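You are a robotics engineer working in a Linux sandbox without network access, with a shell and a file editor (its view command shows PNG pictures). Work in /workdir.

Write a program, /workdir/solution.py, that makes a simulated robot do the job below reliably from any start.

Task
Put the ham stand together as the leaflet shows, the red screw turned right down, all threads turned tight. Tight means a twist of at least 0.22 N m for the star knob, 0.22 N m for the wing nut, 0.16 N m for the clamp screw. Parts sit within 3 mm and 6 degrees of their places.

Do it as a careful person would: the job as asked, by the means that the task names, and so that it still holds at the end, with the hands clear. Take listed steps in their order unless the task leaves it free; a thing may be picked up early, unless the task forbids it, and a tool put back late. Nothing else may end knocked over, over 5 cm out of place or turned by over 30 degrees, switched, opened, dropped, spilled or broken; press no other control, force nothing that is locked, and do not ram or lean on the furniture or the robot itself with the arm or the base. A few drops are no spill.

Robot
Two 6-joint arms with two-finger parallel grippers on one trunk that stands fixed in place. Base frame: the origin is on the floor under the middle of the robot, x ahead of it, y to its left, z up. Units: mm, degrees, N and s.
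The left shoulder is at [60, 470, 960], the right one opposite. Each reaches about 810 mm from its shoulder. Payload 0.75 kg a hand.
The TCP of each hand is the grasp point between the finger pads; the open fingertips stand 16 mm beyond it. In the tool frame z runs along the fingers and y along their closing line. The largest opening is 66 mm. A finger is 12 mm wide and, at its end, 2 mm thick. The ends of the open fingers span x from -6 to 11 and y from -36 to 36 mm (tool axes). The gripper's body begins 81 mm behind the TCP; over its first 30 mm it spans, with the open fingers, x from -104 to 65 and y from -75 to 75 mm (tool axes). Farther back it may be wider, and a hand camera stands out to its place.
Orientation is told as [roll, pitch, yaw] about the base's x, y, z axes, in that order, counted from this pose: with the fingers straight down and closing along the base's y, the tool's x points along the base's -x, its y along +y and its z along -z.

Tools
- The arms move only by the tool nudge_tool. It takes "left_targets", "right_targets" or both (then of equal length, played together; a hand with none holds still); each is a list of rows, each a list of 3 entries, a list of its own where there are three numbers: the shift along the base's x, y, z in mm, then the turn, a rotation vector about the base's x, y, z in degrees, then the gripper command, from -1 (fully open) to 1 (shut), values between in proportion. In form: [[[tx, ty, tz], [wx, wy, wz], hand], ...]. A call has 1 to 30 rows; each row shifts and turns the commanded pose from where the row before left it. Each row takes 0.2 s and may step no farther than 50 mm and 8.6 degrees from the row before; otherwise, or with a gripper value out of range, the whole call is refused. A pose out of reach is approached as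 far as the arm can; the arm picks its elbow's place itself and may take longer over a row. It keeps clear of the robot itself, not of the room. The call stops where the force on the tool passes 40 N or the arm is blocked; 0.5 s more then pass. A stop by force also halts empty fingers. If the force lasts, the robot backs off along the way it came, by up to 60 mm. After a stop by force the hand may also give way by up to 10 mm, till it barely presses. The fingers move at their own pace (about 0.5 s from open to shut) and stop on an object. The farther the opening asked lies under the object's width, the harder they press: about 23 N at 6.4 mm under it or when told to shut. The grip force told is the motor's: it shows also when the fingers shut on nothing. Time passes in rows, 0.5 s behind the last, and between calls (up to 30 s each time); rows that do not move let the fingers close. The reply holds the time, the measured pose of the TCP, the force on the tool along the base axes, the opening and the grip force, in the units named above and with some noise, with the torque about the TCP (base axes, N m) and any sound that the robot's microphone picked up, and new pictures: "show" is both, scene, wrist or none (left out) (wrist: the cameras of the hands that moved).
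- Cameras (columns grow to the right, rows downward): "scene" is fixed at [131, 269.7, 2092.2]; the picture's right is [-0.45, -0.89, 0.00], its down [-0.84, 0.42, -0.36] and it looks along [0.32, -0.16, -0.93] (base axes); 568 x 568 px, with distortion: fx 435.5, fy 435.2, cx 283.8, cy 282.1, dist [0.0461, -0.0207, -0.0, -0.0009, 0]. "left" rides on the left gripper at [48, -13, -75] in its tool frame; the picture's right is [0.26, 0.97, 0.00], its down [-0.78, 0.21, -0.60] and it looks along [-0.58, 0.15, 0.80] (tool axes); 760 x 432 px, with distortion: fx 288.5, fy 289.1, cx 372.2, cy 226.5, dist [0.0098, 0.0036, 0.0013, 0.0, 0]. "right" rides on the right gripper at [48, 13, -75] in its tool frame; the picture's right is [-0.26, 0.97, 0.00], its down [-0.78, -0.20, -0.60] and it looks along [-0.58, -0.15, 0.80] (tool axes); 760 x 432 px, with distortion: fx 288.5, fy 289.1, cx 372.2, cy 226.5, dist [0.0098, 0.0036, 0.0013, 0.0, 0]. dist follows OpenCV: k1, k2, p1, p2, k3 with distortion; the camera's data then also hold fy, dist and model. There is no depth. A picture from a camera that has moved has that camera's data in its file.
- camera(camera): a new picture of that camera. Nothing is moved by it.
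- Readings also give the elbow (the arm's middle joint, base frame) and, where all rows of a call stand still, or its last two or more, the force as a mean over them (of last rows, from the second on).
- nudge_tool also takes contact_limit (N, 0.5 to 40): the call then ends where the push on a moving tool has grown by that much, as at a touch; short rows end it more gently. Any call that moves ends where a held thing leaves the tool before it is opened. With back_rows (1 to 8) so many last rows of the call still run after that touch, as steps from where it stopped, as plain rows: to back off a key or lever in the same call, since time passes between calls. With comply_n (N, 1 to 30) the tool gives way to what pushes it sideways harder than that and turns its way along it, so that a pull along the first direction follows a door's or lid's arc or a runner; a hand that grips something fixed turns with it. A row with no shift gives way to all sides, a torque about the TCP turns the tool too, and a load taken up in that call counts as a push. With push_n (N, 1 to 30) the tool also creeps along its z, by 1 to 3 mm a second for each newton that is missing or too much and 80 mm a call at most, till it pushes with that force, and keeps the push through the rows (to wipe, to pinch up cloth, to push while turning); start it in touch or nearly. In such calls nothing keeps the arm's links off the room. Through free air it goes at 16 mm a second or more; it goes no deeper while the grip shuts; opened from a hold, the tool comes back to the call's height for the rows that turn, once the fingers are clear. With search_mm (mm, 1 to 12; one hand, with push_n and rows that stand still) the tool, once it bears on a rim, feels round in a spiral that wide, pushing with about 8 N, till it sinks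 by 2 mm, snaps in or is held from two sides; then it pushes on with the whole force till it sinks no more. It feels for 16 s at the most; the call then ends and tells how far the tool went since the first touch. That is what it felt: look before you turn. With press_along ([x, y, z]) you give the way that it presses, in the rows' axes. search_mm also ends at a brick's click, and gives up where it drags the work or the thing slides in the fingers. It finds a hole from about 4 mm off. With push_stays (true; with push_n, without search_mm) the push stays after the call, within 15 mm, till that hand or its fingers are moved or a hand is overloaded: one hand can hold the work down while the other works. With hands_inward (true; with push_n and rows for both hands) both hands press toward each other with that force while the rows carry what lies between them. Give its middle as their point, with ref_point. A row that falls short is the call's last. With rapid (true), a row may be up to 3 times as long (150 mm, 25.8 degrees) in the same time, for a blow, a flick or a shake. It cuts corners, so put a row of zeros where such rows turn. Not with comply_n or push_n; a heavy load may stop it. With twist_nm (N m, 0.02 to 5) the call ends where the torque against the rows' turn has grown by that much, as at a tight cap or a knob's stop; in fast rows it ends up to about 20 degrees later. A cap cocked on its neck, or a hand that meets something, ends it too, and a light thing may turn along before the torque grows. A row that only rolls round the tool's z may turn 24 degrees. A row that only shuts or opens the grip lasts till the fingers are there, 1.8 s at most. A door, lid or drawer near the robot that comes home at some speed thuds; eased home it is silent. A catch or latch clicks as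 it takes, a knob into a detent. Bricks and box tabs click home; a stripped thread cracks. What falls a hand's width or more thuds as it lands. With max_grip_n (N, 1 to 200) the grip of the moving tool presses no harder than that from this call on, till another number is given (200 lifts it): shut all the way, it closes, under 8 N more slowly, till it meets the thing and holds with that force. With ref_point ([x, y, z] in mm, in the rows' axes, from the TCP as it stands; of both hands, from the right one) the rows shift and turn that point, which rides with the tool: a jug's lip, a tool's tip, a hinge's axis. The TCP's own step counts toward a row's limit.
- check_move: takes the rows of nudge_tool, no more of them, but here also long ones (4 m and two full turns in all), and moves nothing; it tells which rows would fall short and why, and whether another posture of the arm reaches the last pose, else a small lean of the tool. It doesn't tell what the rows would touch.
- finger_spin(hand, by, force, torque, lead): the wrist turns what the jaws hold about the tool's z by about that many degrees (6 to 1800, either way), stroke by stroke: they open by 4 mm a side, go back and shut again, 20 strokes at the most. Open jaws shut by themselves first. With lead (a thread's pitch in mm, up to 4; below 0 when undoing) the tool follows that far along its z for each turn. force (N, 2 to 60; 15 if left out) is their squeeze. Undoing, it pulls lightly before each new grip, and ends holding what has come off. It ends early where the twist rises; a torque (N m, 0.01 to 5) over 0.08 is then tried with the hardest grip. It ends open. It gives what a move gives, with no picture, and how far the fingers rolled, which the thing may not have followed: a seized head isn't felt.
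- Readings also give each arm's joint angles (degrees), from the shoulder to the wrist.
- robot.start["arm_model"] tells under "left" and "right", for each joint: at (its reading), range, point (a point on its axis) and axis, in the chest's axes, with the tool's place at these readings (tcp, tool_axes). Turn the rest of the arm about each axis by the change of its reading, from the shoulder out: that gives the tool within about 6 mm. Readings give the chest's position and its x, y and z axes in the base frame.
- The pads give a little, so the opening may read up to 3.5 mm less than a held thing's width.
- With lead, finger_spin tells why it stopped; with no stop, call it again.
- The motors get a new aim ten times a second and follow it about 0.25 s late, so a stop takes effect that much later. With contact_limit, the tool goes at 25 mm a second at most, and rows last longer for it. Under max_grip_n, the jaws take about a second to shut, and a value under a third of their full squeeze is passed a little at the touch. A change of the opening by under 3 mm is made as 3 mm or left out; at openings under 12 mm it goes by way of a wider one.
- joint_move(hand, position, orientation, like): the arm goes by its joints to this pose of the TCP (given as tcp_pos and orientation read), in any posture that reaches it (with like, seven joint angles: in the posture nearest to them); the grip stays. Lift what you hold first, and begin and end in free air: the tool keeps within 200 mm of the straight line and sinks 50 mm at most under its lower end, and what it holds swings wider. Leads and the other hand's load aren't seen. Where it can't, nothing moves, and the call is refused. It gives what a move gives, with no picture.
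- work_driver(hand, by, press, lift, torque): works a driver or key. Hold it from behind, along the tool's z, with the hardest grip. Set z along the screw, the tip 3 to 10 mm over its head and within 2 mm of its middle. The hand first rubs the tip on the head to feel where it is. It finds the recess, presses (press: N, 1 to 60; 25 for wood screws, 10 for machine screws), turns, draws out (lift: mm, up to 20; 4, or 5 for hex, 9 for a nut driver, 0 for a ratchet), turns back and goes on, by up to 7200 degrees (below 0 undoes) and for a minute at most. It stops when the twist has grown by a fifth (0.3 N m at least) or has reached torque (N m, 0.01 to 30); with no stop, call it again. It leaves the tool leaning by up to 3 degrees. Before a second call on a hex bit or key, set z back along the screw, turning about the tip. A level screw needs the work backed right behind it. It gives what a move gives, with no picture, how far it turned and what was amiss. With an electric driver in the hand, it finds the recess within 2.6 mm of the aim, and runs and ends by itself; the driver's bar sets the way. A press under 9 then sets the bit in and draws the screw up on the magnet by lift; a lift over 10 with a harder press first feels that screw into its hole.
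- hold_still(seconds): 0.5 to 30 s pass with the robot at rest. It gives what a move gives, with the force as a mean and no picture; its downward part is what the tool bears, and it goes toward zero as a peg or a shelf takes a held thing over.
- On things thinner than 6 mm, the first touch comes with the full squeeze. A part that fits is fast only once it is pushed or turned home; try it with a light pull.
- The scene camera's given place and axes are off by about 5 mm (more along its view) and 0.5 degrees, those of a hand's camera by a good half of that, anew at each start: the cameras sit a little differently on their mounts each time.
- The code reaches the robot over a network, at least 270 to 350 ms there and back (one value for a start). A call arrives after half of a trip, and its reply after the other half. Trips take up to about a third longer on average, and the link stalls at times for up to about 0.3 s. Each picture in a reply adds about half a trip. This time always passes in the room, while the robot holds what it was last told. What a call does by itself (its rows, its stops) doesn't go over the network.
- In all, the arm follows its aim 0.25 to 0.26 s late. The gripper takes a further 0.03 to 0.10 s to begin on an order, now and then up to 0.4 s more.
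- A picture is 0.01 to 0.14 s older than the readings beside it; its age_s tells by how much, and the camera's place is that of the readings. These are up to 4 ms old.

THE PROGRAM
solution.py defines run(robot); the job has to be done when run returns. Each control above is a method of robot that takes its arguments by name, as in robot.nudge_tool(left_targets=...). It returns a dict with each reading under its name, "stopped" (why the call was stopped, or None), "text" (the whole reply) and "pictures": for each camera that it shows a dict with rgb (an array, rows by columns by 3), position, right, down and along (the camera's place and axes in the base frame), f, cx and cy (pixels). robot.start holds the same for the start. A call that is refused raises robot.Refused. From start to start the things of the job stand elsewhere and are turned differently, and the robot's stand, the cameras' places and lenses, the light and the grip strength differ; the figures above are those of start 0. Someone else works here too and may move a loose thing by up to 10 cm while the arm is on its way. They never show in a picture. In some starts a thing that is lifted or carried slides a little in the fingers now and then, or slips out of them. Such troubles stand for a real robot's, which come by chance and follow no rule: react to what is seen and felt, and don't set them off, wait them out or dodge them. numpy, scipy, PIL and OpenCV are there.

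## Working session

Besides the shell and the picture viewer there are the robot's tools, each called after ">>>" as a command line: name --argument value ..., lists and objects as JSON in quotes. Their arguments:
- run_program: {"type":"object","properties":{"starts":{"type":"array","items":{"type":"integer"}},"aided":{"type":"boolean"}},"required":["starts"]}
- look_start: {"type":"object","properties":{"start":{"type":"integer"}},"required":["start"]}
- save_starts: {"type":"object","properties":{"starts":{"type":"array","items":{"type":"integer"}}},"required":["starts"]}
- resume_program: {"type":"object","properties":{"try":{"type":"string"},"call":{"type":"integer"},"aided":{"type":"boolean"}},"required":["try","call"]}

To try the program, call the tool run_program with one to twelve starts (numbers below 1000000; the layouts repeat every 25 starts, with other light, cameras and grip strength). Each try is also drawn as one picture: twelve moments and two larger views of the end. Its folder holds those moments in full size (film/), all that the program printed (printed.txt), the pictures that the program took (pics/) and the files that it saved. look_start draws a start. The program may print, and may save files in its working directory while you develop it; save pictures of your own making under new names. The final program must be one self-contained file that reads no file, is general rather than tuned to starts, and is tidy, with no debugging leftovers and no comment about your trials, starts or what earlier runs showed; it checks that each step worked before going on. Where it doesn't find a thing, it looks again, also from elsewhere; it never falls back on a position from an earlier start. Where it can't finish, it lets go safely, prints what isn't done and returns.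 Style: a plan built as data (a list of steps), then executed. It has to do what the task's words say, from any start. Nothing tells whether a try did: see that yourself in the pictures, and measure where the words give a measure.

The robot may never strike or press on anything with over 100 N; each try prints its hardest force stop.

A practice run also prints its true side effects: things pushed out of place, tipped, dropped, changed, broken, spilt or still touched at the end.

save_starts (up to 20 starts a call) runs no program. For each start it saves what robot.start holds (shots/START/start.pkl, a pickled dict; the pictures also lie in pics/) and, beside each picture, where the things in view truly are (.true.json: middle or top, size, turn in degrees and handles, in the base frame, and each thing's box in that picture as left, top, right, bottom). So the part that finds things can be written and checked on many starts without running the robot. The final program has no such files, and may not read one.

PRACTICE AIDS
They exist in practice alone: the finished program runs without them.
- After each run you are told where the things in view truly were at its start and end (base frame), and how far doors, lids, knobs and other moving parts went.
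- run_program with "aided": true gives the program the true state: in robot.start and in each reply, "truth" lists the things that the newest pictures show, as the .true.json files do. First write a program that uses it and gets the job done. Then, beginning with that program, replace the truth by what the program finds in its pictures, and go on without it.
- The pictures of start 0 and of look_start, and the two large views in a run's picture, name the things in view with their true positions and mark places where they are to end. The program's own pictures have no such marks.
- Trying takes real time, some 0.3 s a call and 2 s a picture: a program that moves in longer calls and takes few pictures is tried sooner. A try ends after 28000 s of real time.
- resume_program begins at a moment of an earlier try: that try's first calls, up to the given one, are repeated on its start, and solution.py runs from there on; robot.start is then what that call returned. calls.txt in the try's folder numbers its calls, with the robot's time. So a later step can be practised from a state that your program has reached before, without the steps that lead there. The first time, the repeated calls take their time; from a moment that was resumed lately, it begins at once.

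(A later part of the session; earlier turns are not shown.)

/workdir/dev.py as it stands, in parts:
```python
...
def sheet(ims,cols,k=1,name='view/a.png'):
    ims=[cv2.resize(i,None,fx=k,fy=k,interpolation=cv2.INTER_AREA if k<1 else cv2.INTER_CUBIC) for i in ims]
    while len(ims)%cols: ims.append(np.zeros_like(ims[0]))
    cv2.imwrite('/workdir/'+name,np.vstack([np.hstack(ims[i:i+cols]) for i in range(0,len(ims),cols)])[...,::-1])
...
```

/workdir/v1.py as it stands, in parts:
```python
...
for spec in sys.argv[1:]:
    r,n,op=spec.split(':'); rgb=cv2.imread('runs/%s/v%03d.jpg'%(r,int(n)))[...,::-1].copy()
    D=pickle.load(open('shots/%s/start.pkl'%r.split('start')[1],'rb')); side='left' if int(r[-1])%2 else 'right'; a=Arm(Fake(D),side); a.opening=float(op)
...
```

```bash
cd /workdir && cat src/70_bench.py && cat v2.py
```

```text
# ---------------------------------------------------------------------------------------------
# What is known of the workplace, and the looks that find it out.
# ---------------------------------------------------------------------------------------------
KIT = {'foot': 1, 'nut': 2, 'cradle': 1, 'dish': 1, 'pin': 2, 'ring': 2, 'column': 2, 'yoke': 1, 'sleeve': 2, 'bar': 1,
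       'knob': 2, 'screw': 1}
STAND = {'board': BOARD, 'post': POSTS}
UNSURVEYED = ([box((-130, 232), (200, 600), (0, 100)), box((-130, 232), (-660, -50), (0, 85)),
               plate([(125, 0), (390, 0), (300, 270)], 290) - 160 * EY]
              + [lathe([(14, 0), (14, ROD_TOP + 10)], (x, ROD_Y)) for x in (-ROD_X, ROD_X)])
# The left arm's survey: the spot looked at, the bearing from the arm's own and the tilt; the right one's is mirrored.
SURVEY = [(120, 560, 0, 10), (-40, 520, 35, -10), (-20, 380, -30, -10), (130, 400, 20, 20), (110, 250, -35, 25),
          (-30, 250, 25, 0), (40, 150, 10, 25), (0, 60, -15, 20), (30, -20, 15, 40), (-20, 130, -40, 30),
          (60, 330, -60, 15), (60, 450, 55, 25)]
GOOD_FIT, SURE_FIT = 0.5, 0.75
USUAL_SIDE = {kind: -400 if kind in ('foot', 'nut', 'cradle', 'dish', 'pin', 'screw') else 400 for kind in KIT}


@dataclass(eq=False)
class Part:
    kind: str
    pose: np.ndarray
    seated: bool = False

    @property
    def shape(self):
        return PARTS[self.kind]

    @property
    def centre(self):
        return apply(self.pose, self.shape.middle)


def board_centre(views, around, reach):
    """Where the views together show most of a board's top."""
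    grid = np.moveaxis(np.mgrid[-reach - 80:reach + 80:3, -reach - 210:reach + 210:3, DECK:DECK + 1][..., 0], 0, -1) + around
    evidence = sum(view.shows(grid) * (view.chance('board', view.project(grid)) - 0.4) for view in views)
    score = cv2.blur(evidence, (133, 50), borderType=cv2.BORDER_CONSTANT)
    if score.max() < 0.15:
        raise Trouble('the board is not in sight')
    return grid[np.unravel_index(score.argmax(), score.shape)] - DECK * EZ


def settled(kind, placement):
    """A part's pose without the slight tilt that a fit gives to what in truth lies flat."""
    shape, up = PARTS[kind], placement[2, :3]
    lies = [EZ, -EZ] + ([EY, -EY] if shape.symmetry else [unit(up * (1, 1, 0) + 1e-9)])
    nearest = min(lies, key=lambda lie: angle(lie, up))
    if np.radians(angle(nearest, up)) * shape.radius > 0.9:
        return placement
    return about(apply(placement, shape.middle), swing(placement[:3, :3] @ nearest, EZ)) @ placement


class Bench:
    def __init__(self, robot):
        self.arms = [Arm(robot, side) for side in SHOULDERS]
        self.parts, self.board, self.scenery, self.busy = [], np.eye(4), UNSURVEYED, None
        self.shunned, self.looked_after, self.last_seen = [], [], {}

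    def room(self, *without, besides=()):
        parts = [apply(part.pose, piece) for part in self.parts if part not in without for piece in part.shape.pieces]
        return Room([*self.scenery, *besides, *parts, *(apply(self.board, piece) for piece in POSTS.pieces)], self.shunned)

    def blockers(self, near, without=None):
        """What may hide something at this point."""
        return ([(part.shape, part.pose) for part in self.parts if part is not without and norm(part.centre - near) < 220]
                + [(FURNITURE, np.eye(4))] + [(shape, self.board) for shape in STAND.values() if without is not None])

    def go(self, arm, goal, room, load=np.zeros((0, 3)), opening=None):
        """Takes an arm to a posture, the other one having made way; empty fingers narrow before that, or widen after it."""
        if self.busy not in (None, arm):
            self.park()
        self.busy, opening = arm, arm.width if opening is None else opening
        if opening < arm.width:
            arm.grip(opening)
        arm.travel(route(arm, room.whole, goal, np.vstack([finger_skin(arm.opening), load])))
        if opening > arm.width:
            arm.grip(opening)

    def park(self):
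        """Takes the arm that is at work out of the way, by a tighter way than usual if it seems to be boxed in."""
        if self.busy:
            arm, relief = self.busy, self.room().whole
            try:
                stops = route(arm, relief, arm.parked, finger_skin(arm.opening))
            except NoWay:
                stops = route(arm, relief, arm.parked, finger_skin(arm.opening), leniency=6)
            arm.travel(stops)
            self.busy = None

    def find_board(self):
        """Lifts both hands well over the counter and looks for the board from there."""
        views = []
        for arm in self.arms:
            arm.travel([np.clip(arm.solve(shifted(arm.tool, 50 * EZ)), JOINT_LOW, JOINT_HIGH), arm.parked])
        for arm in self.arms:
            for bearing in (10, 35, 60):
                arm.travel([backward(pose([290, 0, 235], aim(0, 15))) - arm.hand * bearing * np.eye(6)[0]])
                views.append(arm.look())
            arm.travel([arm.parked])
        centre = board_centre(views, np.array([480, 80, COUNTER]), 300)
        for arm in self.arms:
            rebase(arm, [], pose(-centre))

    def sweep(self, arm, lower=0):
        """Views of all that lies on an arm's side of the counter."""
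        room, views = self.room(), []
        for x, y, bearing, tilt in SURVEY:
            target = np.array([x, arm.hand * y, 0.0])
            for more in range(0, 60, 5):
                rotation = aim(heading(target - arm.base[:3, 3]) + arm.hand * bearing, tilt + more)
                sight = rotation @ arm.mount[:3, :3] @ unit(np.array([0, -0.42, 1]))
                eye = target + sight / sight[2] * ((275 if y > 330 else 330) - lower - 1.5 * more)
                joints = arm.solve(pose(eye - rotation @ arm.mount[:3, 3], rotation))
                if leeway(joints) > 0 and room.whole.room_for(arm, joints[None], finger_skin(WIDEST))[0] > 13:
                    with suppress(NoWay):
                        self.go(arm, joints, room, opening=WIDEST)
                        views.append(arm.look())
                    break
        return views

    def survey(self):
        """Calibrates both arms on the board and finds the leaflet and the parts."""
        self.find_board()
        views = []
        for arm in self.arms:
            own = self.sweep(arm)
            level(arm, own, calibrate(arm, own))
            fit = refine(STAND, pose(board_centre(own, np.zeros(3), 60)), own, (9, 9, 0.3, 0.03, 0.03, 2), (10, 6, 3, 2, 1.2, 1.2))
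            if fit.share < 0.4:
                raise Trouble('the board is not where it seemed to be')
            rebase(arm, own, inverse(fit.pose))
            views += own
        self.scenery = [apply(find_leaflet(views), LEAFLET_STAND)]
        self.spot(KIT, views)
        for kind in filter(self.missing, KIT):
            self.search(kind)

    def missing(self, kind):
        return KIT[kind] - sum(part.kind == kind for part in self.parts)

    def spot(self, kinds, views):
        """Adds the missing parts of these kinds that the views show, and looks more closely where they leave doubt."""
        found, barred = hulls(views), Relief(self.scenery + CLUTTER)
        for closely, kind in itertools.product((False, True), sorted(kinds, key=lambda kind: -PARTS[kind].radius)):
            shape, (points, votes) = PARTS[kind], found[kind]
            votes = votes * (points[:, 2] > barred.height(points))
            for _ in range(4):
                known = [part for part in self.parts if part.kind == kind]
                for part in known:
                    votes = votes * (shape.distance(apply(inverse(part.pose), points)) > 9)
                if not self.missing(kind) or votes.sum() < 2:
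                    break
                centre = likeliest(shape, points, votes)
                close = self.looks_at(centre, (170, 220), 3) if closely else []
                fit = identify(kind, centre, views + close, self.blockers(centre, kind))
                part = Part(kind, settled(kind, fit.pose))
                is_new = all(norm(part.centre - other.centre) > 8 for other in known)
                is_borne = self.room().whole.clearance(part.pose[None], shape.skin)[0] < 10 and part.centre[2] > barred.height(part.centre)
                if fit.score > (0.45 if closely else 0.53) and is_new and is_borne:
                    self.parts.append(part)
                else:
                    votes = votes * (norm(points - centre, axis=1) > 1.3 * shape.radius)

    def look_at(self, arm, target, distances, unlike, room):
        """A view of a point, from well aside of some other places; None if the arm has no such outlook."""
        joints, cameras, space = lookouts(arm, room.whole, target, distances)
        sights = target - cameras[:, :3, 3]
        apart = np.min([angle(sights, target - eye) for eye in unlike] + [np.full(len(joints), 50)], axis=0)
        way = norm((joints - arm.joints) * (1, 1, 1, 0.5, 0.5, 0.5), axis=1)
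        for k in np.argsort(way / 8 - apart + norm(sights, axis=1) / 6 - space + 5 * strain(joints))[:3]:
            with suppress(NoWay):
                self.go(arm, joints[k], room, opening=WIDEST)
                return arm.look()

    def looks_at(self, target, distances, count, arm=None, unlike=()):
        arm = arm or min(self.arms, key=lambda arm: norm(arm.base[:3, 3] - target))
        room, views = self.room(), []
        for _ in range(count):
            view = self.look_at(arm, target, distances, [*unlike, *(view.pose[:3, 3] for view in views)], room)
            views += [view] if view else []
        return views

    def locate(self, part, views):
        """Fits a loose part anew about where it is thought to be, whichever way up it lies there."""
        if not views:
            raise Lost('there is no place to look at the part from')
        kind, blockers = part.kind, self.blockers(part.centre, part)
        guesses = [part.pose] + [part.pose @ about(part.shape.middle, 180 * EX)] * (kind == 'column')
        fits = [refine({kind: part.shape}, guess, views, (5, 5, 3, 8, 8, 12), (6, 3, 2, 1.2, 1.2), blockers, grounded=True)
                for guess in guesses]
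        fit = judge(kind, fits, views, blockers)[0]
        if fit.score < SURE_FIT:
            other = identify(kind, apply(fit.pose, part.shape.bulk), views, blockers)
            fit = other if other.score > fit.score + 0.03 else fit
        if fit.score < GOOD_FIT or presence(kind, fit.pose, views[-1], blockers) < 0.4:
            raise Lost('the part is not where it was')
        part.pose = settled(kind, nearest_twin(kind, fit.pose, part.pose))

    def forget(self, part):
        self.parts.remove(part)
        self.last_seen[part.kind] = part.centre

    def catch_up(self, part, views):
        """Looks after the loose neighbours of a part that the views miss in their places."""
        for other in self.parts:
            if other not in (part, *self.looked_after) and not other.seated and norm(other.centre - part.centre) < 200:
                shares = [presence(other.kind, other.pose, view, self.blockers(other.centre, other)) for view in views]
                if min(shares) < 0.1 and not any(0.4 < share < 1 for share in shares):
                    self.looked_after.append(other)
                    try:
                        self.locate(other, self.looks_at(other.centre, (150, 210), 2))
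                    except Lost:
                        self.forget(other)
                        self.search(other.kind)
                    raise Trouble(f'a {other.kind} beside it seems to have been moved')

    def search(self, kind):
        """Looks for missing parts of a kind: first round where one was last seen, then all over the counter."""
        near = self.last_seen.pop(kind, None)
        side = USUAL_SIDE[kind] if near is None else near[1]
        if near is not None:
            self.spot([kind], self.looks_at(near * (1, 1, 0) + 15 * EZ, (260, 320), 4))
        for lower, arm in itertools.product((50, 90), sorted(self.arms, key=lambda arm: abs(arm.base[1, 3] - side))):
            if self.missing(kind):
                self.spot([kind], self.sweep(arm, lower))
from label import *
ims=[]; mode=os.environ.get('M','f')
for spec in sys.argv[1:]:
    r,ns=spec.split(':'); run=r if 'start' in r else '%03d_start%s'%(int(r.split('.')[0]),r.split('.')[1]); R=rec(run)
    for n in eval('[%s]'%ns):
        v=shot(run,R,n); d=v.shot; items=[(PARTS[f[0]],f[1]) for f in d['fits']][-1:]; kind=PLAN[d['step']].kind if d['step'] is not None else None
        c=apply(items[0][1],items[0][0].middle) if items else apply(v.tool,[0,0,10]); z=float(os.environ.get('Z',1.5)); sz=(380/z,300/z)
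        for it in ([items] if mode=='f' else [[],items] if mode=='b' else [[]]): im=draw(v,it,c,sz,z,1.15); cv2.putText(im,'%s %d %s'%(r,n,d['tag'][:18]),(3,14),0,.5,(255,255,0)); ims.append(im)
        if mode=='n':
            L=cv2.resize(np.argmax([v.labels[l] for l in LABELS[:-1]],0).astype(np.uint8),(760,432),interpolation=0); L[v.covered>0]=128; v.rgb=show(v.rgb,L); ims.append(draw(v,items,c,sz,z,1))
sheet(ims,4)
```

```bash
cd /workdir && for s in 132 147 138 141 140 146; do ls -l --time-style=full-iso runs/025_start$s/v000.jpg runs/025_start$s/log.txt runs/025_start$s/film.png | awk '{printf "%s %s  ", substr($7,1,8), $9}'; ls runs/025_start$s/v*.jpg | wc -l; grep CHECKPOINT runs/025_start$s/log.txt | tail -1; done; df -h /workdir | tail -1; nproc; free -m
```

```text
00:00:00 runs/025_start132/film.png  01:12:59 runs/025_start132/log.txt  23:39:08 runs/025_start132/v000.jpg  611
[1653 3584] CHECKPOINT next [] cpu 371 mem 430
00:00:00 runs/025_start147/film.png  01:11:12 runs/025_start147/log.txt  23:39:09 runs/025_start147/v000.jpg  219
[1187 2454] CHECKPOINT next [] cpu 147 mem 404
00:00:00 runs/025_start138/film.png  00:48:42 runs/025_start138/log.txt  23:38:50 runs/025_start138/v000.jpg  223
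[909 1962] CHECKPOINT next [] cpu 158 mem 410
00:00:00 runs/025_start141/film.png  01:14:10 runs/025_start141/log.txt  23:38:49 runs/025_start141/v000.jpg  423
[1399 2878] CHECKPOINT next [] cpu 210 mem 439
00:00:00 runs/025_start140/film.png  01:27:11 runs/025_start140/log.txt  23:38:51 runs/025_start140/v000.jpg  795
[2041 4585] CHECKPOINT next [] cpu 421 mem 458
00:00:00 runs/025_start146/film.png  00:47:03 runs/025_start146/log.txt  23:38:52 runs/025_start146/v000.jpg  162
[907 1854] CHECKPOINT next [] cpu 107 mem 380
/dev/vda        252G   13G   69G  16% /
2
               total        used        free      shared  buff/cache   available
Mem:            3984         372        3591          13         251        3612
Swap:              0           0           0
```

```bash
cd /workdir && for s in 138 146; do echo == $s; grep -E "STEP|CHECKPOINT next \[\]" runs/025_start$s/log.txt; done; grep -v "board \[" runs/025_start132/log.txt | sed -n '/STEP 1/,/STEP 2/p' | cut -c1-200 | head -90
```

```text
== 138
[122 303] STEP 0 cradle foot on the studs
[164 370] STEP 1 far wing nut
[446 1001] STEP 2 near wing nut
[691 1580] STEP 3 cradle in its foot
[759 1707] STEP 4 drip dish in the recess
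[810 1794] STEP 5 far steady pin
[853 1867] STEP 6 near steady pin
[909 1962] CHECKPOINT next [] cpu 158 mem 410
== 146
[72 184] STEP 0 cradle foot on the studs
[116 262] STEP 1 far wing nut
[376 810] STEP 2 near wing nut
[587 1267] STEP 3 cradle in its foot
[638 1353] STEP 4 drip dish in the recess
[817 1696] STEP 5 far steady pin
[859 1777] STEP 6 near steady pin
[907 1854] CHECKPOINT next [] cpu 107 mem 380
[164 380] STEP 1 far wing nut
[170 400]   locate v66 True moved 6.8 0.78/0.85 truth+0.7-0.1-0.4 tilt 90/87
[173 408]   locate v67 True moved 1.2 0.68/0.83 truth+0.2+0.2-0.3 tilt 90/86
[175 411]   locate v68 True moved 0.6 0.72/0.82 truth+0.1-0.0-0.4 tilt 90/87
[175 411]   pick right at [ -60. -321.   16.] cost 15.9 pinch 1 tilt 12 hold (-4.1 17.1 5.0|-30 110 -110)
[187 426]   hold v69 open 9.6/10.0 shift(tool) [-0.2 -0.2 -0.2] [-0.  0. -0.] 0.70/0.77 truth-0.2+0.3-0.2 tilt 85/87
[189 432]   hold v70 open 9.6/10.0 shift(tool) [-0.   0.2  0.1] [ 0. -0.  0.] 0.69/0.80 truth+0.9-1.0-0.1 tilt 30/32
[189 432]   put down (-73.8 -270.0 13.2|17 29 58) fall 0.00 cost 14.3
[191 436]   let go at (-73.9 -269.8 11.7|16 29 58) F [-0.5 -0.4  4. ]
[197 446]   locate v71 True moved 2.4 0.60/0.72 truth+0.2-0.9-0.2 tilt 0/3
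[200 454]   locate v72 True moved 2.0 0.57/0.72 truth-0.0-0.1+0.4 tilt 0/0
[202 459]   locate v73 True moved 0.5 0.66/0.73 truth+0.2+0.2+0.5 tilt 0/0
[202 459]   pick right at [ -76. -271.   18.] cost 10.1 pinch 0 tilt 30 hold (8.4 0.0 16.1|-0 -150 -0)
[209 469]   hold v74 open 14.9/16.0 shift(tool) [-0.  -0.2 -0.1] [-0. -0.  0.] 0.64/0.76 truth+0.7+0.9-0.1 tilt 1/1
[212 484]   hold v75 open 14.9/16.0 shift(tool) [0.1 0.3 0.1] [-0.  0. -0.] 0.56/0.67 truth+0.1+0.3-1.5 tilt 1/1
[220 495]   enter True calls 8 tilt 30 off (-0.0 0.1 -4.6|-0 -0 1) F [6.5 4.9 0.8]
[222 496]   hold v76 open 14.9/16.0 shift(tool) [-0.6 -0.3 -0.4] [ 0.  0. -0.] 0.63/0.81 truth+0.6+0.2-0.2 tilt 0/1
[222 496]   lower True fall 0.00 z 70
[222 496]   let go at (43.5 -145.1 48.4|1 0 -164) F [ 1.5  2.8 -1.3]
[230 514]   confirm v78 True 0.66/0.80 (-0.4 -0.1 -0.2|-1 1 -163) truth+0.1+0.1-0.4 tilt 0/0
[231 516] CHECKPOINT next [1] cpu 65 mem 365
[231 516]   turning right tilt [43. 49. 42. 37. 35.] slant [-23.  -5.  13.  13.  18.] elbow [20. 45. 47. 53. 47.] span 142.50 h 7.3 to 1.0
[238 531]   rush 9 to 74 True open 17.30 M 0.09 F [5.1 3.4 3.7] [-1.3  1.2  1.3] [ 0.8 -0.8  0.2]  
[240 538]   thread v79 z 7.0->7.4 yaw 122->138 0.63/0.69 truth+0.1+0.1-0.5 tilt 0/0
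[250 559]   rush 0 to 142 True open 6.20 M 0.21 F [-3.9  1.  11.5] [-3.3  3.9 11.5] [  8.9 -10.8  12.3]  
[252 562]   thread v80 z 6.9->6.2 yaw -4->100 0.55/0.77 truth+0.1-0.9+0.7 tilt 0/0
[257 580]   rush 0 to 141 True open 17.30 M 0.05 F [9.  6.2 3. ] [0.4 0.6 5.1] [ 3.3 -1.3  0.1]  
[262 592]    ! far wing nut: the stand has slid
[273 612]    ! board checked from afar (-3.5 0.8 -0.6|0 -0 -0)
[273 612]   confirm v86 True 0.66/0.82 (0.1 -0.2 -2.0|0 1 -36) truth+4.7-0.8+0.7 tilt 0/0
[274 614] CHECKPOINT next [1] cpu 68 mem 365
[274 614]   turning right tilt [45. 41. 39. 37. 35.] slant [-28. -10.  10.  12.  18.] elbow [34. 40. 42. 50. 45.] span 142.50 h 5.5 to 1.0
[278 624]   blocked 0 [ 1.3 -0.8 14.6]
[280 626]   thread v87 z 5.5->5.5 yaw -36->-37 0.73/0.81 truth+4.7-0.8+0.6 tilt 0/0
[287 644]   rush 0 to 143 False open 0.00 M -0.02 F [-2.3 -1.8 -0.6] [0.1 0.8 2.4] [ 6.9 -8.7  9.9] stopped ht hand): the held
[288 645]   lean 0 143 to 143 M 2 open 0.00 0.00 F [-2.5 -0.8 -1.5] [ 6.8 -8.8  9.9]
[293 653]    ! far wing nut: the stand has slid
[304 673]    ! board checked from afar (-5.0 -1.9 0.8|-0 0 -0)
[304 673]   confirm v93 True 0.53/0.70 (-0.5 0.3 -1.6|2 1 167) truth+10.1+2.2+0.4 tilt 0/0
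[305 675] CHECKPOINT next [1] cpu 71 mem 365
[305 675]    ! far wing nut: there is no room to turn it
[309 684]   confirm v95 True 0.64/0.84 (-0.0 0.0 -2.1|0 1 166) truth+10.7+2.1+0.3 tilt 0/0
[310 686] CHECKPOINT next [1] cpu 72 mem 365
[310 686]   turning right tilt [51. 43. 41. 36. 31.] slant [-8. 10. 15. 20. 30.] elbow [28. 37. 52. 45. 34.] span 142.50 h 5.4 to 1.0
[321 704]   rush 10 to 67 True open 16.60 M 0.14 F [4.7 2.1 4.5] [1.3 0.4 1.8] [ 2.5 -4.1 -0.2]  
[323 711]   thread v96 z 5.1->5.6 yaw 99->97 0.40/0.58 truth+9.7+2.1-0.9 tilt 0/0
[326 723]   rush 0 to 141 True open 16.80 M 0.11 F [2.6 1.  5.8] [1.8 0.4 1.8] [-1.  -2.5  3.7]  
[328 726]   thread v97 z 5.1->4.9 yaw -44->-32 0.68/0.77 truth+10.7+2.1-0.3 tilt 0/0
[333 736]   rush 12 to 52 True open 16.60 M 0.08 F [ 1.8 -0.9  2.2] [1.5 2.5 2.1] [ 3.1 -3.4 -0.6]  
[335 743]   thread v98 z 4.8->5.0 yaw -84->-79 0.46/0.66 truth+10.7+2.1-0.4 tilt 0/0
[339 756]   rush 0 to 142 True open 16.80 M 0.16 F [-3.5 -3.6  3.6] [0.1 1.8 0.7] [-1.  -2.7  3.7]  
[341 759]   thread v99 z 4.5->5.0 yaw 139->149 0.57/0.75 truth+10.7+2.1-1.4 tilt 0/0
[346 769]   rush 12 to 52 True open 16.60 M 0.15 F [ 3.6 -0.3  4.7] [0.2 0.9 1.9] [ 2.7 -3.8  0.6]  
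[348 776]   thread v100 z 4.8->4.2 yaw 96->99 0.43/0.69 truth+10.7+3.1-0.6 tilt 0/0
[351 788]   rush 0 to 142 True open 16.80 M 0.13 F [ 0.6 -0.4  5.5] [-0.9  2.2  1.8] [-1.1 -3.   3.2]  
[353 791]   thread v101 z 3.7->3.7 yaw -43->-33 0.58/0.76 truth+10.7+3.1-0.1 tilt 0/0
[364 808]   rush 12 to 52 True open 16.80 M 0.03 F [-4.2 -3.6 -4.4] [ 0.4 -0.8  1.3] [ 0.6 -3.5  0.2]  
[366 814]   thread v102 z 3.5->3.2 yaw -85->-80 0.41/0.65 truth+9.7+2.1-0.6 tilt 0/0
[369 828]   rush 0 to 141 True open 16.80 M 0.15 F [ 0.9 -0.6  6.2] [0.5 1.1 1.8] [-0.9 -3.2  3.3]  
[371 831]   thread v103 z 2.7->3.0 yaw 138->145 0.48/0.75 truth+10.7+3.1-0.4 tilt 0/0
[378 842]   rush 13 to 44 True open 16.60 M 0.04 F [6.2 3.8 5.3] [ 0.4 -1.   2. ] [ 1.7 -3.5 -0. ]  
[380 848]   thread v104 z 2.8->2.5 yaw 101->102 0.47/0.71 truth+10.7+3.1+0.2 tilt 0/0
[383 861]   rush 0 to 143 False open 0.00 M 0.00 F [-7.5 -5.9 -2.6] [1.6 2.4 1.6] [ 3.7 -4.4 11.5] stopped ht hand): the held
[384 862]   lean 0 143 to 143 M 3 open 0.00 0.00 F [-6.9 -4.8 -1.3] [ 3.7 -4.5 11.8]
[389 870]    ! far wing nut: the stand has slid
[400 889]    ! board checked from afar (-6.9 -4.5 -0.5|0 -0 -1)
[400 889]   confirm v110 True 0.56/0.80 (-0.4 -0.4 -4.9|2 -0 -46) truth+18.2+7.4-0.4 tilt 0/0
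[401 892] CHECKPOINT next [1] cpu 77 mem 365
[401 892]    ! far wing nut: there is no room to turn it
[405 901]   confirm v112 True 0.48/0.68 (0.7 -0.4 -5.4|-0 -0 -41) truth+18.2+6.7+0.1 tilt 0/0
[406 903] CHECKPOINT next [1] cpu 79 mem 365
[406 903]    ! far wing nut: there is no room to turn it
[410 912]   confirm v114 True 0.47/0.71 (0.2 -0.2 -5.6|1 -0 -43) truth+18.3+6.9+0.4 tilt 0/0
[411 914] CHECKPOINT next [1] cpu 81 mem 365
[411 914]    ! far wing nut: there is no room to turn it
[419 930]   confirm v118 True 0.46/0.73 (0.2 0.5 -5.3|5 -1 -46) truth+18.1+7.3+0.2 tilt 0/0
[420 932] CHECKPOINT next [1] cpu 84 mem 365
[420 932]    ! far wing nut: there is no room to turn it
[424 940]   confirm v120 True 0.52/0.81 (-0.4 -0.4 -4.9|1 -1 -49) truth+18.3+7.3-0.4 tilt 0/0
[425 942] CHECKPOINT next [1] cpu 86 mem 365
[425 942]    ! far wing nut: there is no room to turn it
[429 950]   confirm v122 True 0.52/0.82 (-0.1 -0.4 -5.0|2 -1 -47) truth+18.7+7.3-0.6 tilt 0/0
[430 952] CHECKPOINT next [1] cpu 88 mem 365
[430 952]    ! far wing nut: there is no room to turn it
[434 960]   confirm v124 True 0.54/0.83 (-0.4 -0.9 -4.8|-1 -1 132) truth+18.4+7.2-0.8 tilt 0/0
[435 962] CHECKPOINT next [1] cpu 90 mem 365
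[435 962]    ! far wing nut: there is no room to turn it
[439 971]   confirm v126 True 0.59/0.83 (-0.4 0.0 -5.1|0 -2 130) truth+18.5+7.3-0.4 tilt 0/0
[440 973] CHECKPOINT next [1] cpu 92 mem 365
[440 973]    ! far wing nut: there is no room to turn it
```

```bash
cd /workdir && grep -v "board \[" runs/025_start140/log.txt | grep -v -E "rush|thread v" | sed -n '1,/STEP 7/p' | cut -c1-200 | awk 'NR<=400' | grep -v "CHECKPOINT" | sed -n '1,4p;30,140p'
```

```text
[103 247] spot 24 views; odd [('screw', array([ -31., -430.,   22.]), '')] missing ['nut', 'knob']
[145 331] spot 12 views; odd [] missing ['nut', 'knob']
[194 442] spot 12 views; odd [] missing ['nut', 'knob']
[244 546] spot 12 views; odd [('nut', array([-123., -339.,   12.]), 'truth-1.5+1.1-2.2 tilt 0/15')] missing ['nut', 'knob']
[717 1564]   pick right at [-124. -338.    9.] cost 20.2 pinch 2 tilt 30 hold (0.0 2.6 24.5|110 110 -30)
[730 1580]   hold v333 open 38.8/40.0 shift(tool) [-1.5  0.4 -0.7] [-0. -0. -0.] 0.77/0.85 truth+0.6+1.0+0.9 tilt 1/1
[732 1583]   hold v334 open 38.8/40.0 shift(tool) [-0. -0. -0.] [ 0. -0. -0.] 0.69/0.80 truth+0.3+1.0+0.8 tilt 1/0
[732 1583]   put down (-75.0 -270.0 8.0|0 0 80) fall 0.00 cost 10.3
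[734 1588]   let go at (-73.1 -269.3 8.1|-0 -1 80) F [-1.1  0.4  9.8]
[740 1595]   locate v335 True moved 2.8 0.76/0.82 truth+0.8+0.0-0.2 tilt 0/3
[743 1602]   locate v336 True moved 2.4 0.70/0.79 truth+0.2+0.6+0.4 tilt 0/3
[746 1611]   locate v337 True moved 0.9 0.68/0.77 truth+0.1+0.4+0.2 tilt 0/0
[746 1611]   pick right at [ -73. -268.   18.] cost 4.1 pinch 0 tilt 15 hold (5.7 0.0 17.9|-0 -165 -0)
[755 1623]   hold v338 open 14.8/16.0 shift(tool) [ 0.  -0.1  0. ] [-0. -0.  0.] 0.72/0.80 truth+0.7+0.2-0.0 tilt 0/0
[757 1630]   hold v339 open 14.8/16.0 shift(tool) [ 0.6 -0.   0.3] [-0.  0. -1.] 0.62/0.77 truth+0.2+1.1+0.4 tilt 0/0
[766 1643]   enter True calls 9 tilt 15 off (0.4 0.4 -4.7|-0 0 -0) F [-1.3 -0.5  2.6]
[768 1644]   hold v340 open 14.8/16.0 shift(tool) [-0.1 -0.6 -0.1] [ 0. -0.  0.] 0.66/0.77 truth+0.8+0.3+0.0 tilt 0/1
[768 1644]   lower True fall 0.00 z 67
[768 1644]   let go at (43.2 -145.2 48.2|-0 1 -165) F [1.6 2.5 7.6]
[776 1658]   confirm v342 True 0.92/0.88 (0.2 -0.7 0.5|0 -3 -166) truth+0.7+0.7-0.6 tilt 0/0
[777 1660]   turning right tilt [28. 22. 16. 16. 14. 17. 25.] slant [ 0.  5.  5.  5. 10. 13.  3.] elbow [51. 55. 52. 53. 49. 50. 54.] span 187.50 h 8.0 to 0.0
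[781 1668]   blocked 7 [-1.8 -0.5 15.1]
[873 1944]   lean 0 123 to 129 M 13 43 64 open 14.10 14.30 F [6.8 2.8 7.1] [ 7.  -4.5  0.4]
[893 1972]   lean 10 0 to 47 M -30 -1 9 19 28 32 34 28 29 22 16 1 19 59 open 16.20 11.90 F [10.8  8.8  3.6] [ 9.8 -3.3  1.3]
[902 1989]   confirm v358 True 0.60/0.78 (-0.3 -0.7 -7.9|1 4 175) truth+1.1+0.1+0.6 tilt 0/0
[903 1991] STEP 2 near wing nut
[955 2102] spot 12 views; odd [] missing ['nut', 'knob']
[1005 2223] spot 12 views; odd [] missing ['nut', 'knob']
[1053 2329] spot 12 views; odd [] missing ['nut', 'knob']
[1105 2446] spot 12 views; odd [] missing ['nut', 'knob']
[1105 2446] FAILED GiveUp('the part is nowhere to be seen')  ['run', 'do', 'next_part']
[1107 2456] STEP 3 cradle in its foot
[1114 2476]   locate v459 True moved 3.4 0.73/0.88 truth+0.7-1.4-2.4 tilt 0/2
[1117 2484]   locate v460 True moved 4.2 0.56/0.79 truth+1.1-0.6+0.3 tilt 0/0
[1117 2484]   pick right at [ 105. -495.   36.] cost 1.2 pinch 0 tilt 53 hold (-6.0 0.0 38.8|0 128 0)
[1124 2495]    ! stopped in row 5 (right hand): the held thing left the tool; the commanded pose is now the measured one {} slide take
[1124 2495]    ! cradle in its foot: stopped in row 5 (right hand): the held thing left the tool; the commanded pose is now the measured one
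[1126 2496]   hold v461 open 0.0/38.0 shift(tool) [0. 0. 0.] [0. 0. 0.] 0.63/0.72 truth+1.7+2.6-27.5 tilt 0/1
[1126 2496]    ! cradle in its foot: the part has slipped out of the fingers
[1139 2526] spot 4 views; odd [('cradle', array([ 102., -491.,   36.]), 'truth+1.8+0.1-0.0 tilt 0/0')] missing ['nut', 'knob']
[1141 2530]   locate v468 True moved 2.5 0.73/0.86 truth+1.7-0.3+0.5 tilt 0/1
[1144 2537]   locate v469 True moved 3.0 0.74/0.86 truth+1.8+0.7+0.7 tilt 0/1
[1144 2537]   pick right at [ 102. -492.   35.] cost 1.5 pinch 0 tilt 22 hold (5.9 0.0 38.8|-0 -158 -0)
[1162 2558]   hold v470 open 37.4/38.0 shift(tool) [0.6 0.3 0.7] [0. 1. 0.] 0.84/0.78 truth+0.6+1.0+0.8 tilt 0/1
[1165 2572]   hold v471 open 37.4/38.0 shift(tool) [-1.9 -1.   5. ] [-1. -1. -0.] 0.73/0.73 truth+1.1+1.1+1.1 tilt 1/1
[1167 2574]   hold v472 open 37.4/38.0 shift(tool) [0.2 0.6 0.4] [ 0. -1. -0.] 0.75/0.74 truth+0.7+0.7+1.5 tilt 0/1
[1174 2585]   enter True calls 7 tilt 23 off (0.7 0.7 -4.8|0 0 -0) F [ 0.4 -2.4 -0.5]
[1178 2591]   hold v473 open 37.4/38.0 shift(tool) [0.3 0.  0.2] [-0.  1.  1.] 0.78/0.75 truth+0.5+0.8+1.7 tilt 1/2
[1178 2591]   lower True fall 0.00 z 93 86 85
[1178 2591]   let go at (-0.6 -143.8 39.5|-3 -0 179) F [1.2 1.4 6.9]
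[1186 2604]   confirm v475 True 0.73/0.85 (-0.8 -1.0 0.7|-1 1 -0) truth+1.3+0.6+0.7 tilt 0/0
[1187 2606] STEP 4 drip dish in the recess
[1196 2640]   locate v478 True moved 5.9 0.86/0.92 truth-0.0-0.9+1.8 tilt 0/3
[1198 2647]   locate v479 True moved 3.2 0.72/0.93 truth+1.4-0.4+1.4 tilt 0/2
[1198 2647]   pick right at [ -78. -509.   16.] cost 11.8 pinch 0 tilt 38 hold (9.6 0.0 21.4|-0 -143 -0)
[1216 2669]   hold v480 open 55.2/56.0 shift(tool) [ 0.2 -0.1  0.2] [-1. -0. -0.] 0.65/0.94 truth+2.3+0.1+1.2 tilt 0/1
[1218 2674]   hold v481 open 55.2/56.0 shift(tool) [-0.6  0.1  0.2] [0. 0. 1.] 0.59/0.95 truth+1.4+1.1+1.9 tilt 1/1
[1218 2674]   put down (-15.0 19.8 33.0|-0 -0 -140) fall 0.00 cost 9.5
[1220 2679]   let go at (-14.0 20.5 32.1|0 -0 -140) F [4.3 8.2 0.6]
[1228 2704]   locate v482 True moved 3.6 0.88/0.95 truth+0.0+0.4+0.4 tilt 0/0
[1230 2712]   locate v483 True moved 0.6 0.89/0.95 truth+0.3+0.1+0.4 tilt 0/0
[1230 2712]   pick left at [-13.  22.  42.] cost 1.7 pinch 0 tilt 0 hold (2.5 0.0 25.5|0 180 0)
[1239 2724]   hold v484 open 55.1/56.0 shift(tool) [0.1 0.5 0.4] [1. 0. 1.] 0.71/0.95 truth-1.1+0.1+1.2 tilt 1/1
[1241 2731]   hold v485 open 55.1/56.0 shift(tool) [ 0.8 -0.3  0.2] [-0. -0. -1.] 0.68/0.95 truth-0.4+1.0+1.2 tilt 0/0
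[1252 2748]   enter True calls 11 tilt 1 off (1.6 0.3 -6.7|0 -0 -0) F [-0.2  0.8  5.9]
[1254 2750]   hold v486 open 55.1/56.0 shift(tool) [-0.3 -0.2 -0.6] [-0.  0.  0.] 0.73/0.96 truth-0.2+1.6+1.1 tilt 0/0
[1254 2750]   lower True fall 0.00 z 54
[1254 2750]   let go at (0.3 34.4 26.9|0 -0 -90) F [-2.1  1.7  3. ]
[1261 2762]   confirm v488 True 0.97/0.97 (0.1 0.6 -1.0|1 1 -0) truth-1.0+0.6+0.1 tilt 0/0
[1262 2763] STEP 5 far steady pin
[1269 2786]   locate v491 True moved 8.7 0.80/0.76 truth+4.9+0.4+3.1 tilt 0/8
[1272 2791]   locate v492 True moved 5.7 0.77/0.80 truth+2.0-0.3+1.9 tilt 0/3
[1272 2791]   pick right at [  68. -325.   44.] cost 1.7 pinch 0 tilt 50 hold (-3.2 0.0 51.6|0 128 0)
[1285 2807]   hold v493 open 10.8/12.0 shift(tool) [-1.9  0.7  0.7] [-0. -5. -0.] 0.66/0.78 truth+0.7+0.0+0.8 tilt 1/2
[1287 2811]   hold v494 open 10.8/12.0 shift(tool) [ 0.   0.1 -0. ] [-0.  0.  0.] 0.60/0.83 truth+0.2+0.3+0.8 tilt 1/0
[1295 2822]   enter True calls 8 tilt 48 off (0.4 0.7 -5.9|-0 -0 0) F [ 1.1 -0.6 -0.6]
[1298 2826]   hold v495 open 10.8/12.0 shift(tool) [-0.  -0.2  0. ] [ 0. -0. -0.] 0.44/0.81 truth+0.0-0.2+0.5 tilt 1/1
[1298 2826]   lower True fall 0.00 z 69 69
[1298 2826]   let go at (55.3 -61.1 16.5|-1 -1 0) F [ 1.1  0.6 -0.4]
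[1312 2865]   locate v499 True moved 7.4 0.53/0.58 truth+0.2-0.6-6.8 tilt 0/0
[1312 2865]   confirm v499 False 0.53/0.58 (-0.6 -0.3 15.9|0 1 66) truth+0.2-0.6-6.8 tilt 0/0
[1318 2877]   locate v502 True moved 68.2 0.71/0.67 truth-4.4+20.3+6.1 tilt 0/90
[1322 2892]   locate v503 False moved 0.0 0.41/0.48 truth-4.4+20.3+6.1 tilt 0/90
[1322 2892]    ! far steady pin: the part is not where it was
[1341 2937] spot 4 views; odd [('pin', array([ 55., -61.,  62.]), 'truth-0.1+0.0-15.1 tilt 0/0')] missing ['nut', 'knob']
[1343 2943]   locate v513 False moved 0.0 0.84/0.22 truth-0.1+0.0-15.1 tilt 0/0
[1343 2943]    ! far steady pin: the part is not where it was
[1362 2988] spot 4 views; odd [('pin', array([ 55., -61.,  61.]), 'truth+0.1+0.3-14.4 tilt 0/180')] missing ['nut', 'knob']
[1364 2997]   locate v523 True moved 49.3 0.79/0.75 truth-2.8+13.2-2.5 tilt 0/93
[1368 3010]   locate v524 True moved 49.4 0.48/0.56 truth+0.4-1.3-15.4 tilt 0/177
[1370 3016]   locate v525 True moved 3.3 0.51/0.59 truth-0.0+0.1-14.0 tilt 0/180
[1370 3016]   pick left at [ 55. -61.  61.] cost 0.2 pinch 0 tilt 45 hold (-2.5 0.0 52.0|0 135 0)
[1385 3034]   hold v526 open 10.8/12.0 shift(tool) [-0.2 -0.  -0.2] [ 0.  0. -0.] 0.67/0.80 truth+0.3-0.1-13.5 tilt 2/1
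[1387 3037]   hold v527 open 10.8/12.0 shift(tool) [0.8 0.4 0.5] [ 0. -0. -0.] 0.69/0.84 truth+1.3-0.9-13.2 tilt 1/0
[1394 3047]   enter False calls 7 tilt 47 off (0.1 -0.2 12.3|0 -1 -0) F [-2.2  0.1 13.7]
[1397 3049]   hold v528 open 10.5/12.0 shift(tool) [ 0.7 -0.5  5. ] [ 2. -6. -1.] 0.57/0.85 truth+2.6-1.6-8.3 tilt 11/4
[1399 3053]   hold v529 open 10.8/12.0 shift(tool) [1.  0.1 0.4] [-0.  1.  0.] 0.69/0.73 truth+0.7-0.5-6.8 tilt 5/3
[1421 3086]   enter False calls 22 tilt 42 off (-0.1 -0.9 5.1|-1 -1 0) F [-2.6  4.7 11.4]
[1424 3089]   hold v530 open 10.7/12.0 shift(tool) [0.7 0.6 3.4] [-1. -8.  1.] 0.50/0.65 truth+0.4-0.6-2.2 tilt 11/9
[1426 3092]   hold v531 open 10.7/12.0 shift(tool) [-0.4 -0.2 -0.2] [-0.  0.  0.] 0.71/0.67 truth+0.7-0.9-2.7 tilt 3/0
[1441 3118]   enter False calls 15 tilt 34 off (-1.3 -1.0 1.0|-1 -0 0) F [-1.7  2.1  7.6]
[1444 3121]   hold v532 open 10.7/12.0 shift(tool) [-2.4 -0.4  0.3] [ 0. -2. -0.] 0.67/0.67 truth-0.7-0.1-2.5 tilt 6/2
[1446 3131]   hold v533 open 10.7/12.0 shift(tool) [-0.2 -0.3 -0. ] [ 0. -0. -0.] 0.58/0.43 truth+3.3+0.7-0.1 tilt 72/77
[1446 3131]   put down (29.2 -54.5 38.6|112 1 -141) fall 0.00 cost 62.4
[1448 3136]   let go at (29.4 -54.7 40.8|113 1 -140) F [0.3 0.1 3.4]
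[1454 3145]   locate v534 False moved 0.0 0.00/0.16 truth+2.0+1.0-6.5 tilt 90/77
[1454 3145]    ! far steady pin: the part is not where it was
[1495 3246] spot 4 views; odd [] missing ['nut', 'pin', 'knob']
[1548 3382] spot 12 views; odd [] missing ['nut', 'pin', 'knob']
[1579 3451] spot 12 views; odd [('pin', array([  70., -269.,   36.]), 'truth-0.5-0.7+10.0 tilt 0/3')] missing ['nut', 'knob']
[1581 3457]   locate v592 True moved 6.8 0.87/0.77 truth+3.2+0.1+4.9 tilt 0/174
[1584 3464]   locate v593 True moved 6.6 0.75/0.81 truth+1.1-0.2+1.5 tilt 0/180
[1584 3464]   pick right at [  69. -270.   44.] cost 3.7 pinch 0 tilt 53 hold (-3.2 0.0 51.6|0 128 0)
[1594 3476]   hold v594 open 10.8/12.0 shift(tool) [-0.6 -0.1 -0.2] [ 0. -0. -1.] 0.58/0.78 truth+1.1+0.5+0.7 tilt 1/0
[1596 3482]   hold v595 open 10.5/12.0 shift(tool) [ 2.7  0.8 -1.1] [-0. 13.  1.] 0.68/0.74 truth-0.2+0.1+1.7 tilt 17/13
```

```bash
cd /workdir && export OPENBLAS_NUM_THREADS=1 && cat > vs.py <<'E'
from dev import *
ims=[]
for spec in sys.argv[1:]:
    r,ns=spec.split(':'); run='%03d_start%s'%(int(r.split('.')[0]),r.split('.')[1])
    for n in eval('[%s]'%ns):
        im=cv2.imread('runs/%s/v%03d.jpg'%(run,n))[...,::-1].copy(); cv2.putText(im,'%s %d'%(r,n),(3,14),0,.5,(255,255,0)); ims.append(im)
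sheet(ims,2)
E
rm -f view/*.png; python vs.py 25.140:18,19,20,21,22,23; cat src/55_fit.py
```

```text
# ---------------------------------------------------------------------------------------------
# Finding things in pictures and fitting their outlines.
# ---------------------------------------------------------------------------------------------
def outline(shape, placement, view, blockers=()):
    """What a view should show of a shape's silhouette and rims: points, pixels, normals, lengths and which are rims."""
    eye = apply(inverse(placement), view.pose[:3, 3])
    edges, rims = shape.edges, shape.rims
    edges = edges[(edges[:, 6:9] @ eye + edges[:, 9] > 0) != (edges[:, 10:13] @ eye + edges[:, 13] > 0)]
    rims = rims[np.sum(unit(eye - rims[:, :3]) * rims[:, 9:], 1) > 0.35]
    points, stretch = np.vstack([edges[:, :3], rims[:, :3]]), np.vstack([edges[:, 3:6], rims[:, 3:6]])
    is_rim = np.arange(len(points)) >= len(edges)
    out = unit(np.cross(points - eye, stretch))
    out *= np.sign(np.sum(out * np.vstack([edges[:, 6:9] + edges[:, 10:13], rims[:, 6:9]]), 1))[:, None]
    distance = norm(points - eye, axis=1)
    own = shape.hit(eye, unit(points + out * (distance * ~is_rim / view.focus[0])[:, None] - eye))
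    points, ahead, beside = (apply(placement, points + step) for step in (0, stretch, out))
    shown = np.where(is_rim, own > distance - 1, own == np.inf) & view.shows(points)
    for other, place in blockers:
        back = inverse(place)
        origin, rays = apply(back, view.pose[:3, 3]), unit(points - view.pose[:3, 3]) @ back[:3, :3].T
        near = shown & (norm(other.middle - origin) ** 2 - (rays @ (other.middle - origin)) ** 2 < other.radius ** 2)
        if near.any():
            shown[near] = other.hit(origin, rays[near]) > distance[near] - 2
    pixels, ahead, beside = view.project(np.array([points, ahead, beside])[:, shown])
    normals = unit((ahead - pixels)[:, ::-1] * (1, -1))
    normals *= np.sign(np.sum(normals * (beside - pixels), 1))[:, None]
    return points[shown], pixels, normals, norm(ahead - pixels, axis=1), is_rim[shown]


def misfits(model, placement, views, reach, blockers, sharp=False):
    """For each bit of outline: its point, the way out, how far out its border lies (mm), its trust, length and blur."""
    rows = [np.zeros((0, 10))]
    for view, (label, shape) in itertools.product(views, model.items()):
        others = [(other, placement) for other in model.values() if other is not shape]
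        points, pixels, normals, length, is_rim = outline(shape, placement, view, [*blockers, *others])
        if len(points):
            local = view.local(points)
            pixel = local[:, 2] / view.focus[0]
            offset, trust = (view.edge if sharp else view.border)(label, pixels, normals, is_rim, np.maximum(reach / pixel, 2.5))
            out = np.c_[normals, -np.sum(normals * local[:, :2], 1) / local[:, 2]] @ view.pose[:3, :3].T
            rows.append(np.c_[points, out, offset * pixel, trust, length * pixel, np.hypot(0.2, 0.5 * pixel)])
    return np.vstack(rows)


def sinkings(shape, placement):
    """Rows like those of misfits for the corners of a shape that lie under the ground."""
    corners = apply(placement, shape.corners)
    depth = ground().height(corners[:, None] + box((-3, 3), (-3, 3), (0,))).min(1) - corners[:, 2]
    under = depth > 0.2
    return np.array([np.r_[corner, EZ, min(down, 2), 1, 60 / under.sum(), 0.4]
                     for corner, down in zip(corners[under], depth[under])]).reshape(-1, 10)


@dataclass
class Fit:
    pose: np.ndarray
    share: float        # how much of the outline lies on a border in the pictures
    length: float       # mm of outline in sight
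    overlap: float = 0  # how far the silhouette and the patch with its label are the same

    @property
    def score(self):
        return (self.share + 2 * self.overlap) / 3


def refine(model, placement, views, spread, reaches=(8, 4, 2, 1.2, 1.2), blockers=(), axes=np.eye(3), grounded=False, sharp=False):
    """Moves a model (shapes by label) onto the pictures; spread is how far it may shift and turn along the axes."""
    start, shape = placement, next(iter(model.values()))
    prior = block_diag(axes, axes) @ np.diag(np.asarray(spread, float) ** -2) @ block_diag(axes, axes).T
    for reach in reaches:
        seen, centre = misfits(model, placement, views, reach, blockers, sharp), apply(placement, shape.middle)
        rows = np.vstack([seen, sinkings(shape, placement)]) if grounded else seen
        slope = np.c_[rows[:, 3:6], np.radians(np.cross(rows[:, :3] - centre, rows[:, 3:6]))]
        offset, trust, length, blur = rows[:, 6:].T
        gone = np.r_[centre - apply(start, shape.middle), turn_vector(placement[:3, :3] @ start[:3, :3].T)]
        step = np.zeros(6)
        for tolerance in (1.5, 0.7, 0.4, 0.3):
            scale = np.maximum(tolerance * reach, 1.5 * blur)
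            weight = trust * length / 10 / blur ** 2 / (1 + ((offset - slope @ step) / scale) ** 2)
            step = np.linalg.solve(slope.T @ (slope * weight[:, None]) + prior, slope.T @ (weight * offset) - prior @ gone)
        placement = shifted(about(centre, step[3:]) @ placement, step[:3])
    fitting, worth = (row[:len(seen)] for row in (trust / (1 + ((offset - slope @ step) / (2.5 * blur)) ** 4), length / blur))
    return Fit(placement, fitting @ worth / (worth.sum() + 1e-9), length[:len(seen)].sum())


def coverage(kind, placements, view, centre, blockers):
    """For poses of a part about a point: the areas in a view where it is and shows, is and fails to show, and shows besides."""
    shape, eye = PARTS[kind], view.pose[:3, 3]
    across = np.linalg.svd((centre - eye)[None])[2][1:]
    grid = centre + 1.3 * shape.radius * np.moveaxis(np.mgrid[-1:1:36j, -1:1:36j], 0, -1).reshape(-1, 2) @ across
    grid = grid[view.shows(grid) & (norm(grid - centre, axis=1) < 1.3 * shape.radius)]
    if not len(grid):
        return np.zeros((len(placements), 3))

    def depths(other, place):
        return other.hit(apply(inverse(place), eye), unit(grid - eye) @ place[:3, :3])

    own, *bare = (view.chance(label, view.project(grid)[None])[0] for label in (kind, 'nothing', 'board', 'leaflet'))
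    hidden = np.min([depths(*blocker) for blocker in blockers] + [np.full(len(grid), 1e6)], axis=0)
    claimed = np.any([depths(other, place) < np.inf for other, place in blockers if other is shape], axis=0)
    covers = np.array([depths(shape, placement) < hidden + 2 for placement in placements])
    return np.c_[covers @ own, covers @ (0.4 * (1 - own) + 0.6 * sum(bare)), ~covers @ (own * ~claimed)]


def judge(kind, fits, views, blockers, centre=None):
    """Some fits of one part, the best first."""
    centre = apply(fits[0].pose, PARTS[kind].middle) if centre is None else centre
    areas = sum(coverage(kind, [fit.pose for fit in fits], view, centre, blockers) for view in views)
    for fit, area in zip(fits, areas):
        fit.overlap = area[0] / (area.sum() + 5)
    return sorted(fits, key=lambda fit: -fit.score)


def presence(kind, placement, view, blockers):
    """How much of what a view should show of a part has its label; 1 if it should show next to nothing."""
    there, missing, _ = coverage(kind, [placement], view, apply(placement, PARTS[kind].middle), blockers)[0]
    return there / (there + missing) if there + missing > 12 else 1.0


def hulls(views):
    """For each kind of part the points over the counter that the views see as such, with their votes."""
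    grid = np.hstack([np.mgrid[-140:290:5, -720:720:5, 3:90:6].reshape(3, -1),
                      np.mgrid[-80:80:5, -200:200:5, 93:230:6].reshape(3, -1)]).T.astype(np.float32)
    votes, sights = np.zeros((len(grid), len(PARTS)), np.float32), np.zeros(len(grid), np.uint8)
    for view in views:
        local = view.local(grid)
        cells = np.nonzero((local[:, 2] > 20) & (norm(local, axis=1) < 750) & (abs(local[:, 0]) < 1.5 * local[:, 2]))[0]
        pixels = view.pixels(local[cells])
        clear = view.is_clear(pixels)
        cells, (column, row) = cells[clear], (pixels[clear] / 2).astype(int).T
        bare = sum(view.labels[label] / np.float32(255) for label in ('nothing', 'board', 'leaflet'))
        evidence = np.dstack([view.labels[kind] / np.float32(255) - 0.4 * bare - 0.05 for kind in PARTS])
        votes[cells] += evidence[row, column] * np.minimum(350 / local[cells, 2:], 1.5)
        sights[cells] += 1
    votes[sights < 2] = 0
    return {kind: (grid[own > 0.2], own[own > 0.2]) for kind, own in zip(PARTS, votes.T)}


def best_views(views, point, count):
    """The nearest views that show a point, from as many sides as may be."""
    views, chosen = [view for view in views if view.shows(point + box((-8, 8), (-8, 8), (0,))).sum() > 1], []
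    while views and len(chosen) < count:
        def worth(view):
            sight = point - view.pose[:3, 3]
            return min([angle(sight, point - other.pose[:3, 3]) for other in chosen] + [35]) / norm(sight) ** 2
        chosen.append(max(views, key=worth))
        views.remove(chosen[-1])
    return chosen


def identify(kind, centre, views, blockers):
    """The pose of a part whose bulk lies about a point, whichever way up it is."""
    shape, model, loose = PARTS[kind], {kind: PARTS[kind]}, (15, 15, 15, 25, 25, 25)
    views = best_views(views, centre, 6)
    if not views:
        return Fit(pose(centre), 0, 0)
    guesses = [pose(centre - rotation @ shape.bulk, rotation) for rotation in attitudes(kind, LIES[kind], 30)]
    guesses = [shifted(guess, -min(ground().clearance(guess[None], shape.corners)[0], 0) * EZ) for guess in guesses]
    fits = [refine(model, guess, views[:3], loose, (12, 8, 5, 3), blockers, grounded=True) for guess in guesses]
    fits = [refine(model, fit.pose, views, loose, (5, 3, 2, 1.2, 1.2), blockers, grounded=True)
            for fit in judge(kind, fits, views, blockers, centre)[:5]]
    return judge(kind, fits, views, blockers)[0]


def likeliest(shape, points, votes):
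    """The middle of the strongest cluster of votes."""
    centre = max(points[np.argsort(-votes)[:200]], key=lambda point: votes ** 2 @ (norm(points - point, axis=1) < 12))
    for reach in (1.5, 1.2, 1.0):
        near = norm(points - centre, axis=1) < reach * shape.radius
        centre = np.average(points[near], axis=0, weights=votes[near] ** 3 + 1e-9)
    return centre


def find_leaflet(views):
    """The pose of the leaflet's stand behind the board."""
    views = sorted(views, key=lambda view: -view.labels['leaflet'].sum(dtype=int))[:8]
    fits = [refine({'leaflet': LEAFLET}, pose((260, y, 0)), views, (40, 60, 0.1, 0.01, 0.01, 10), (50, 30, 16, 8, 4))
            for y in (-190, -120)]
    return max(fits, key=lambda fit: fit.share).pose
```

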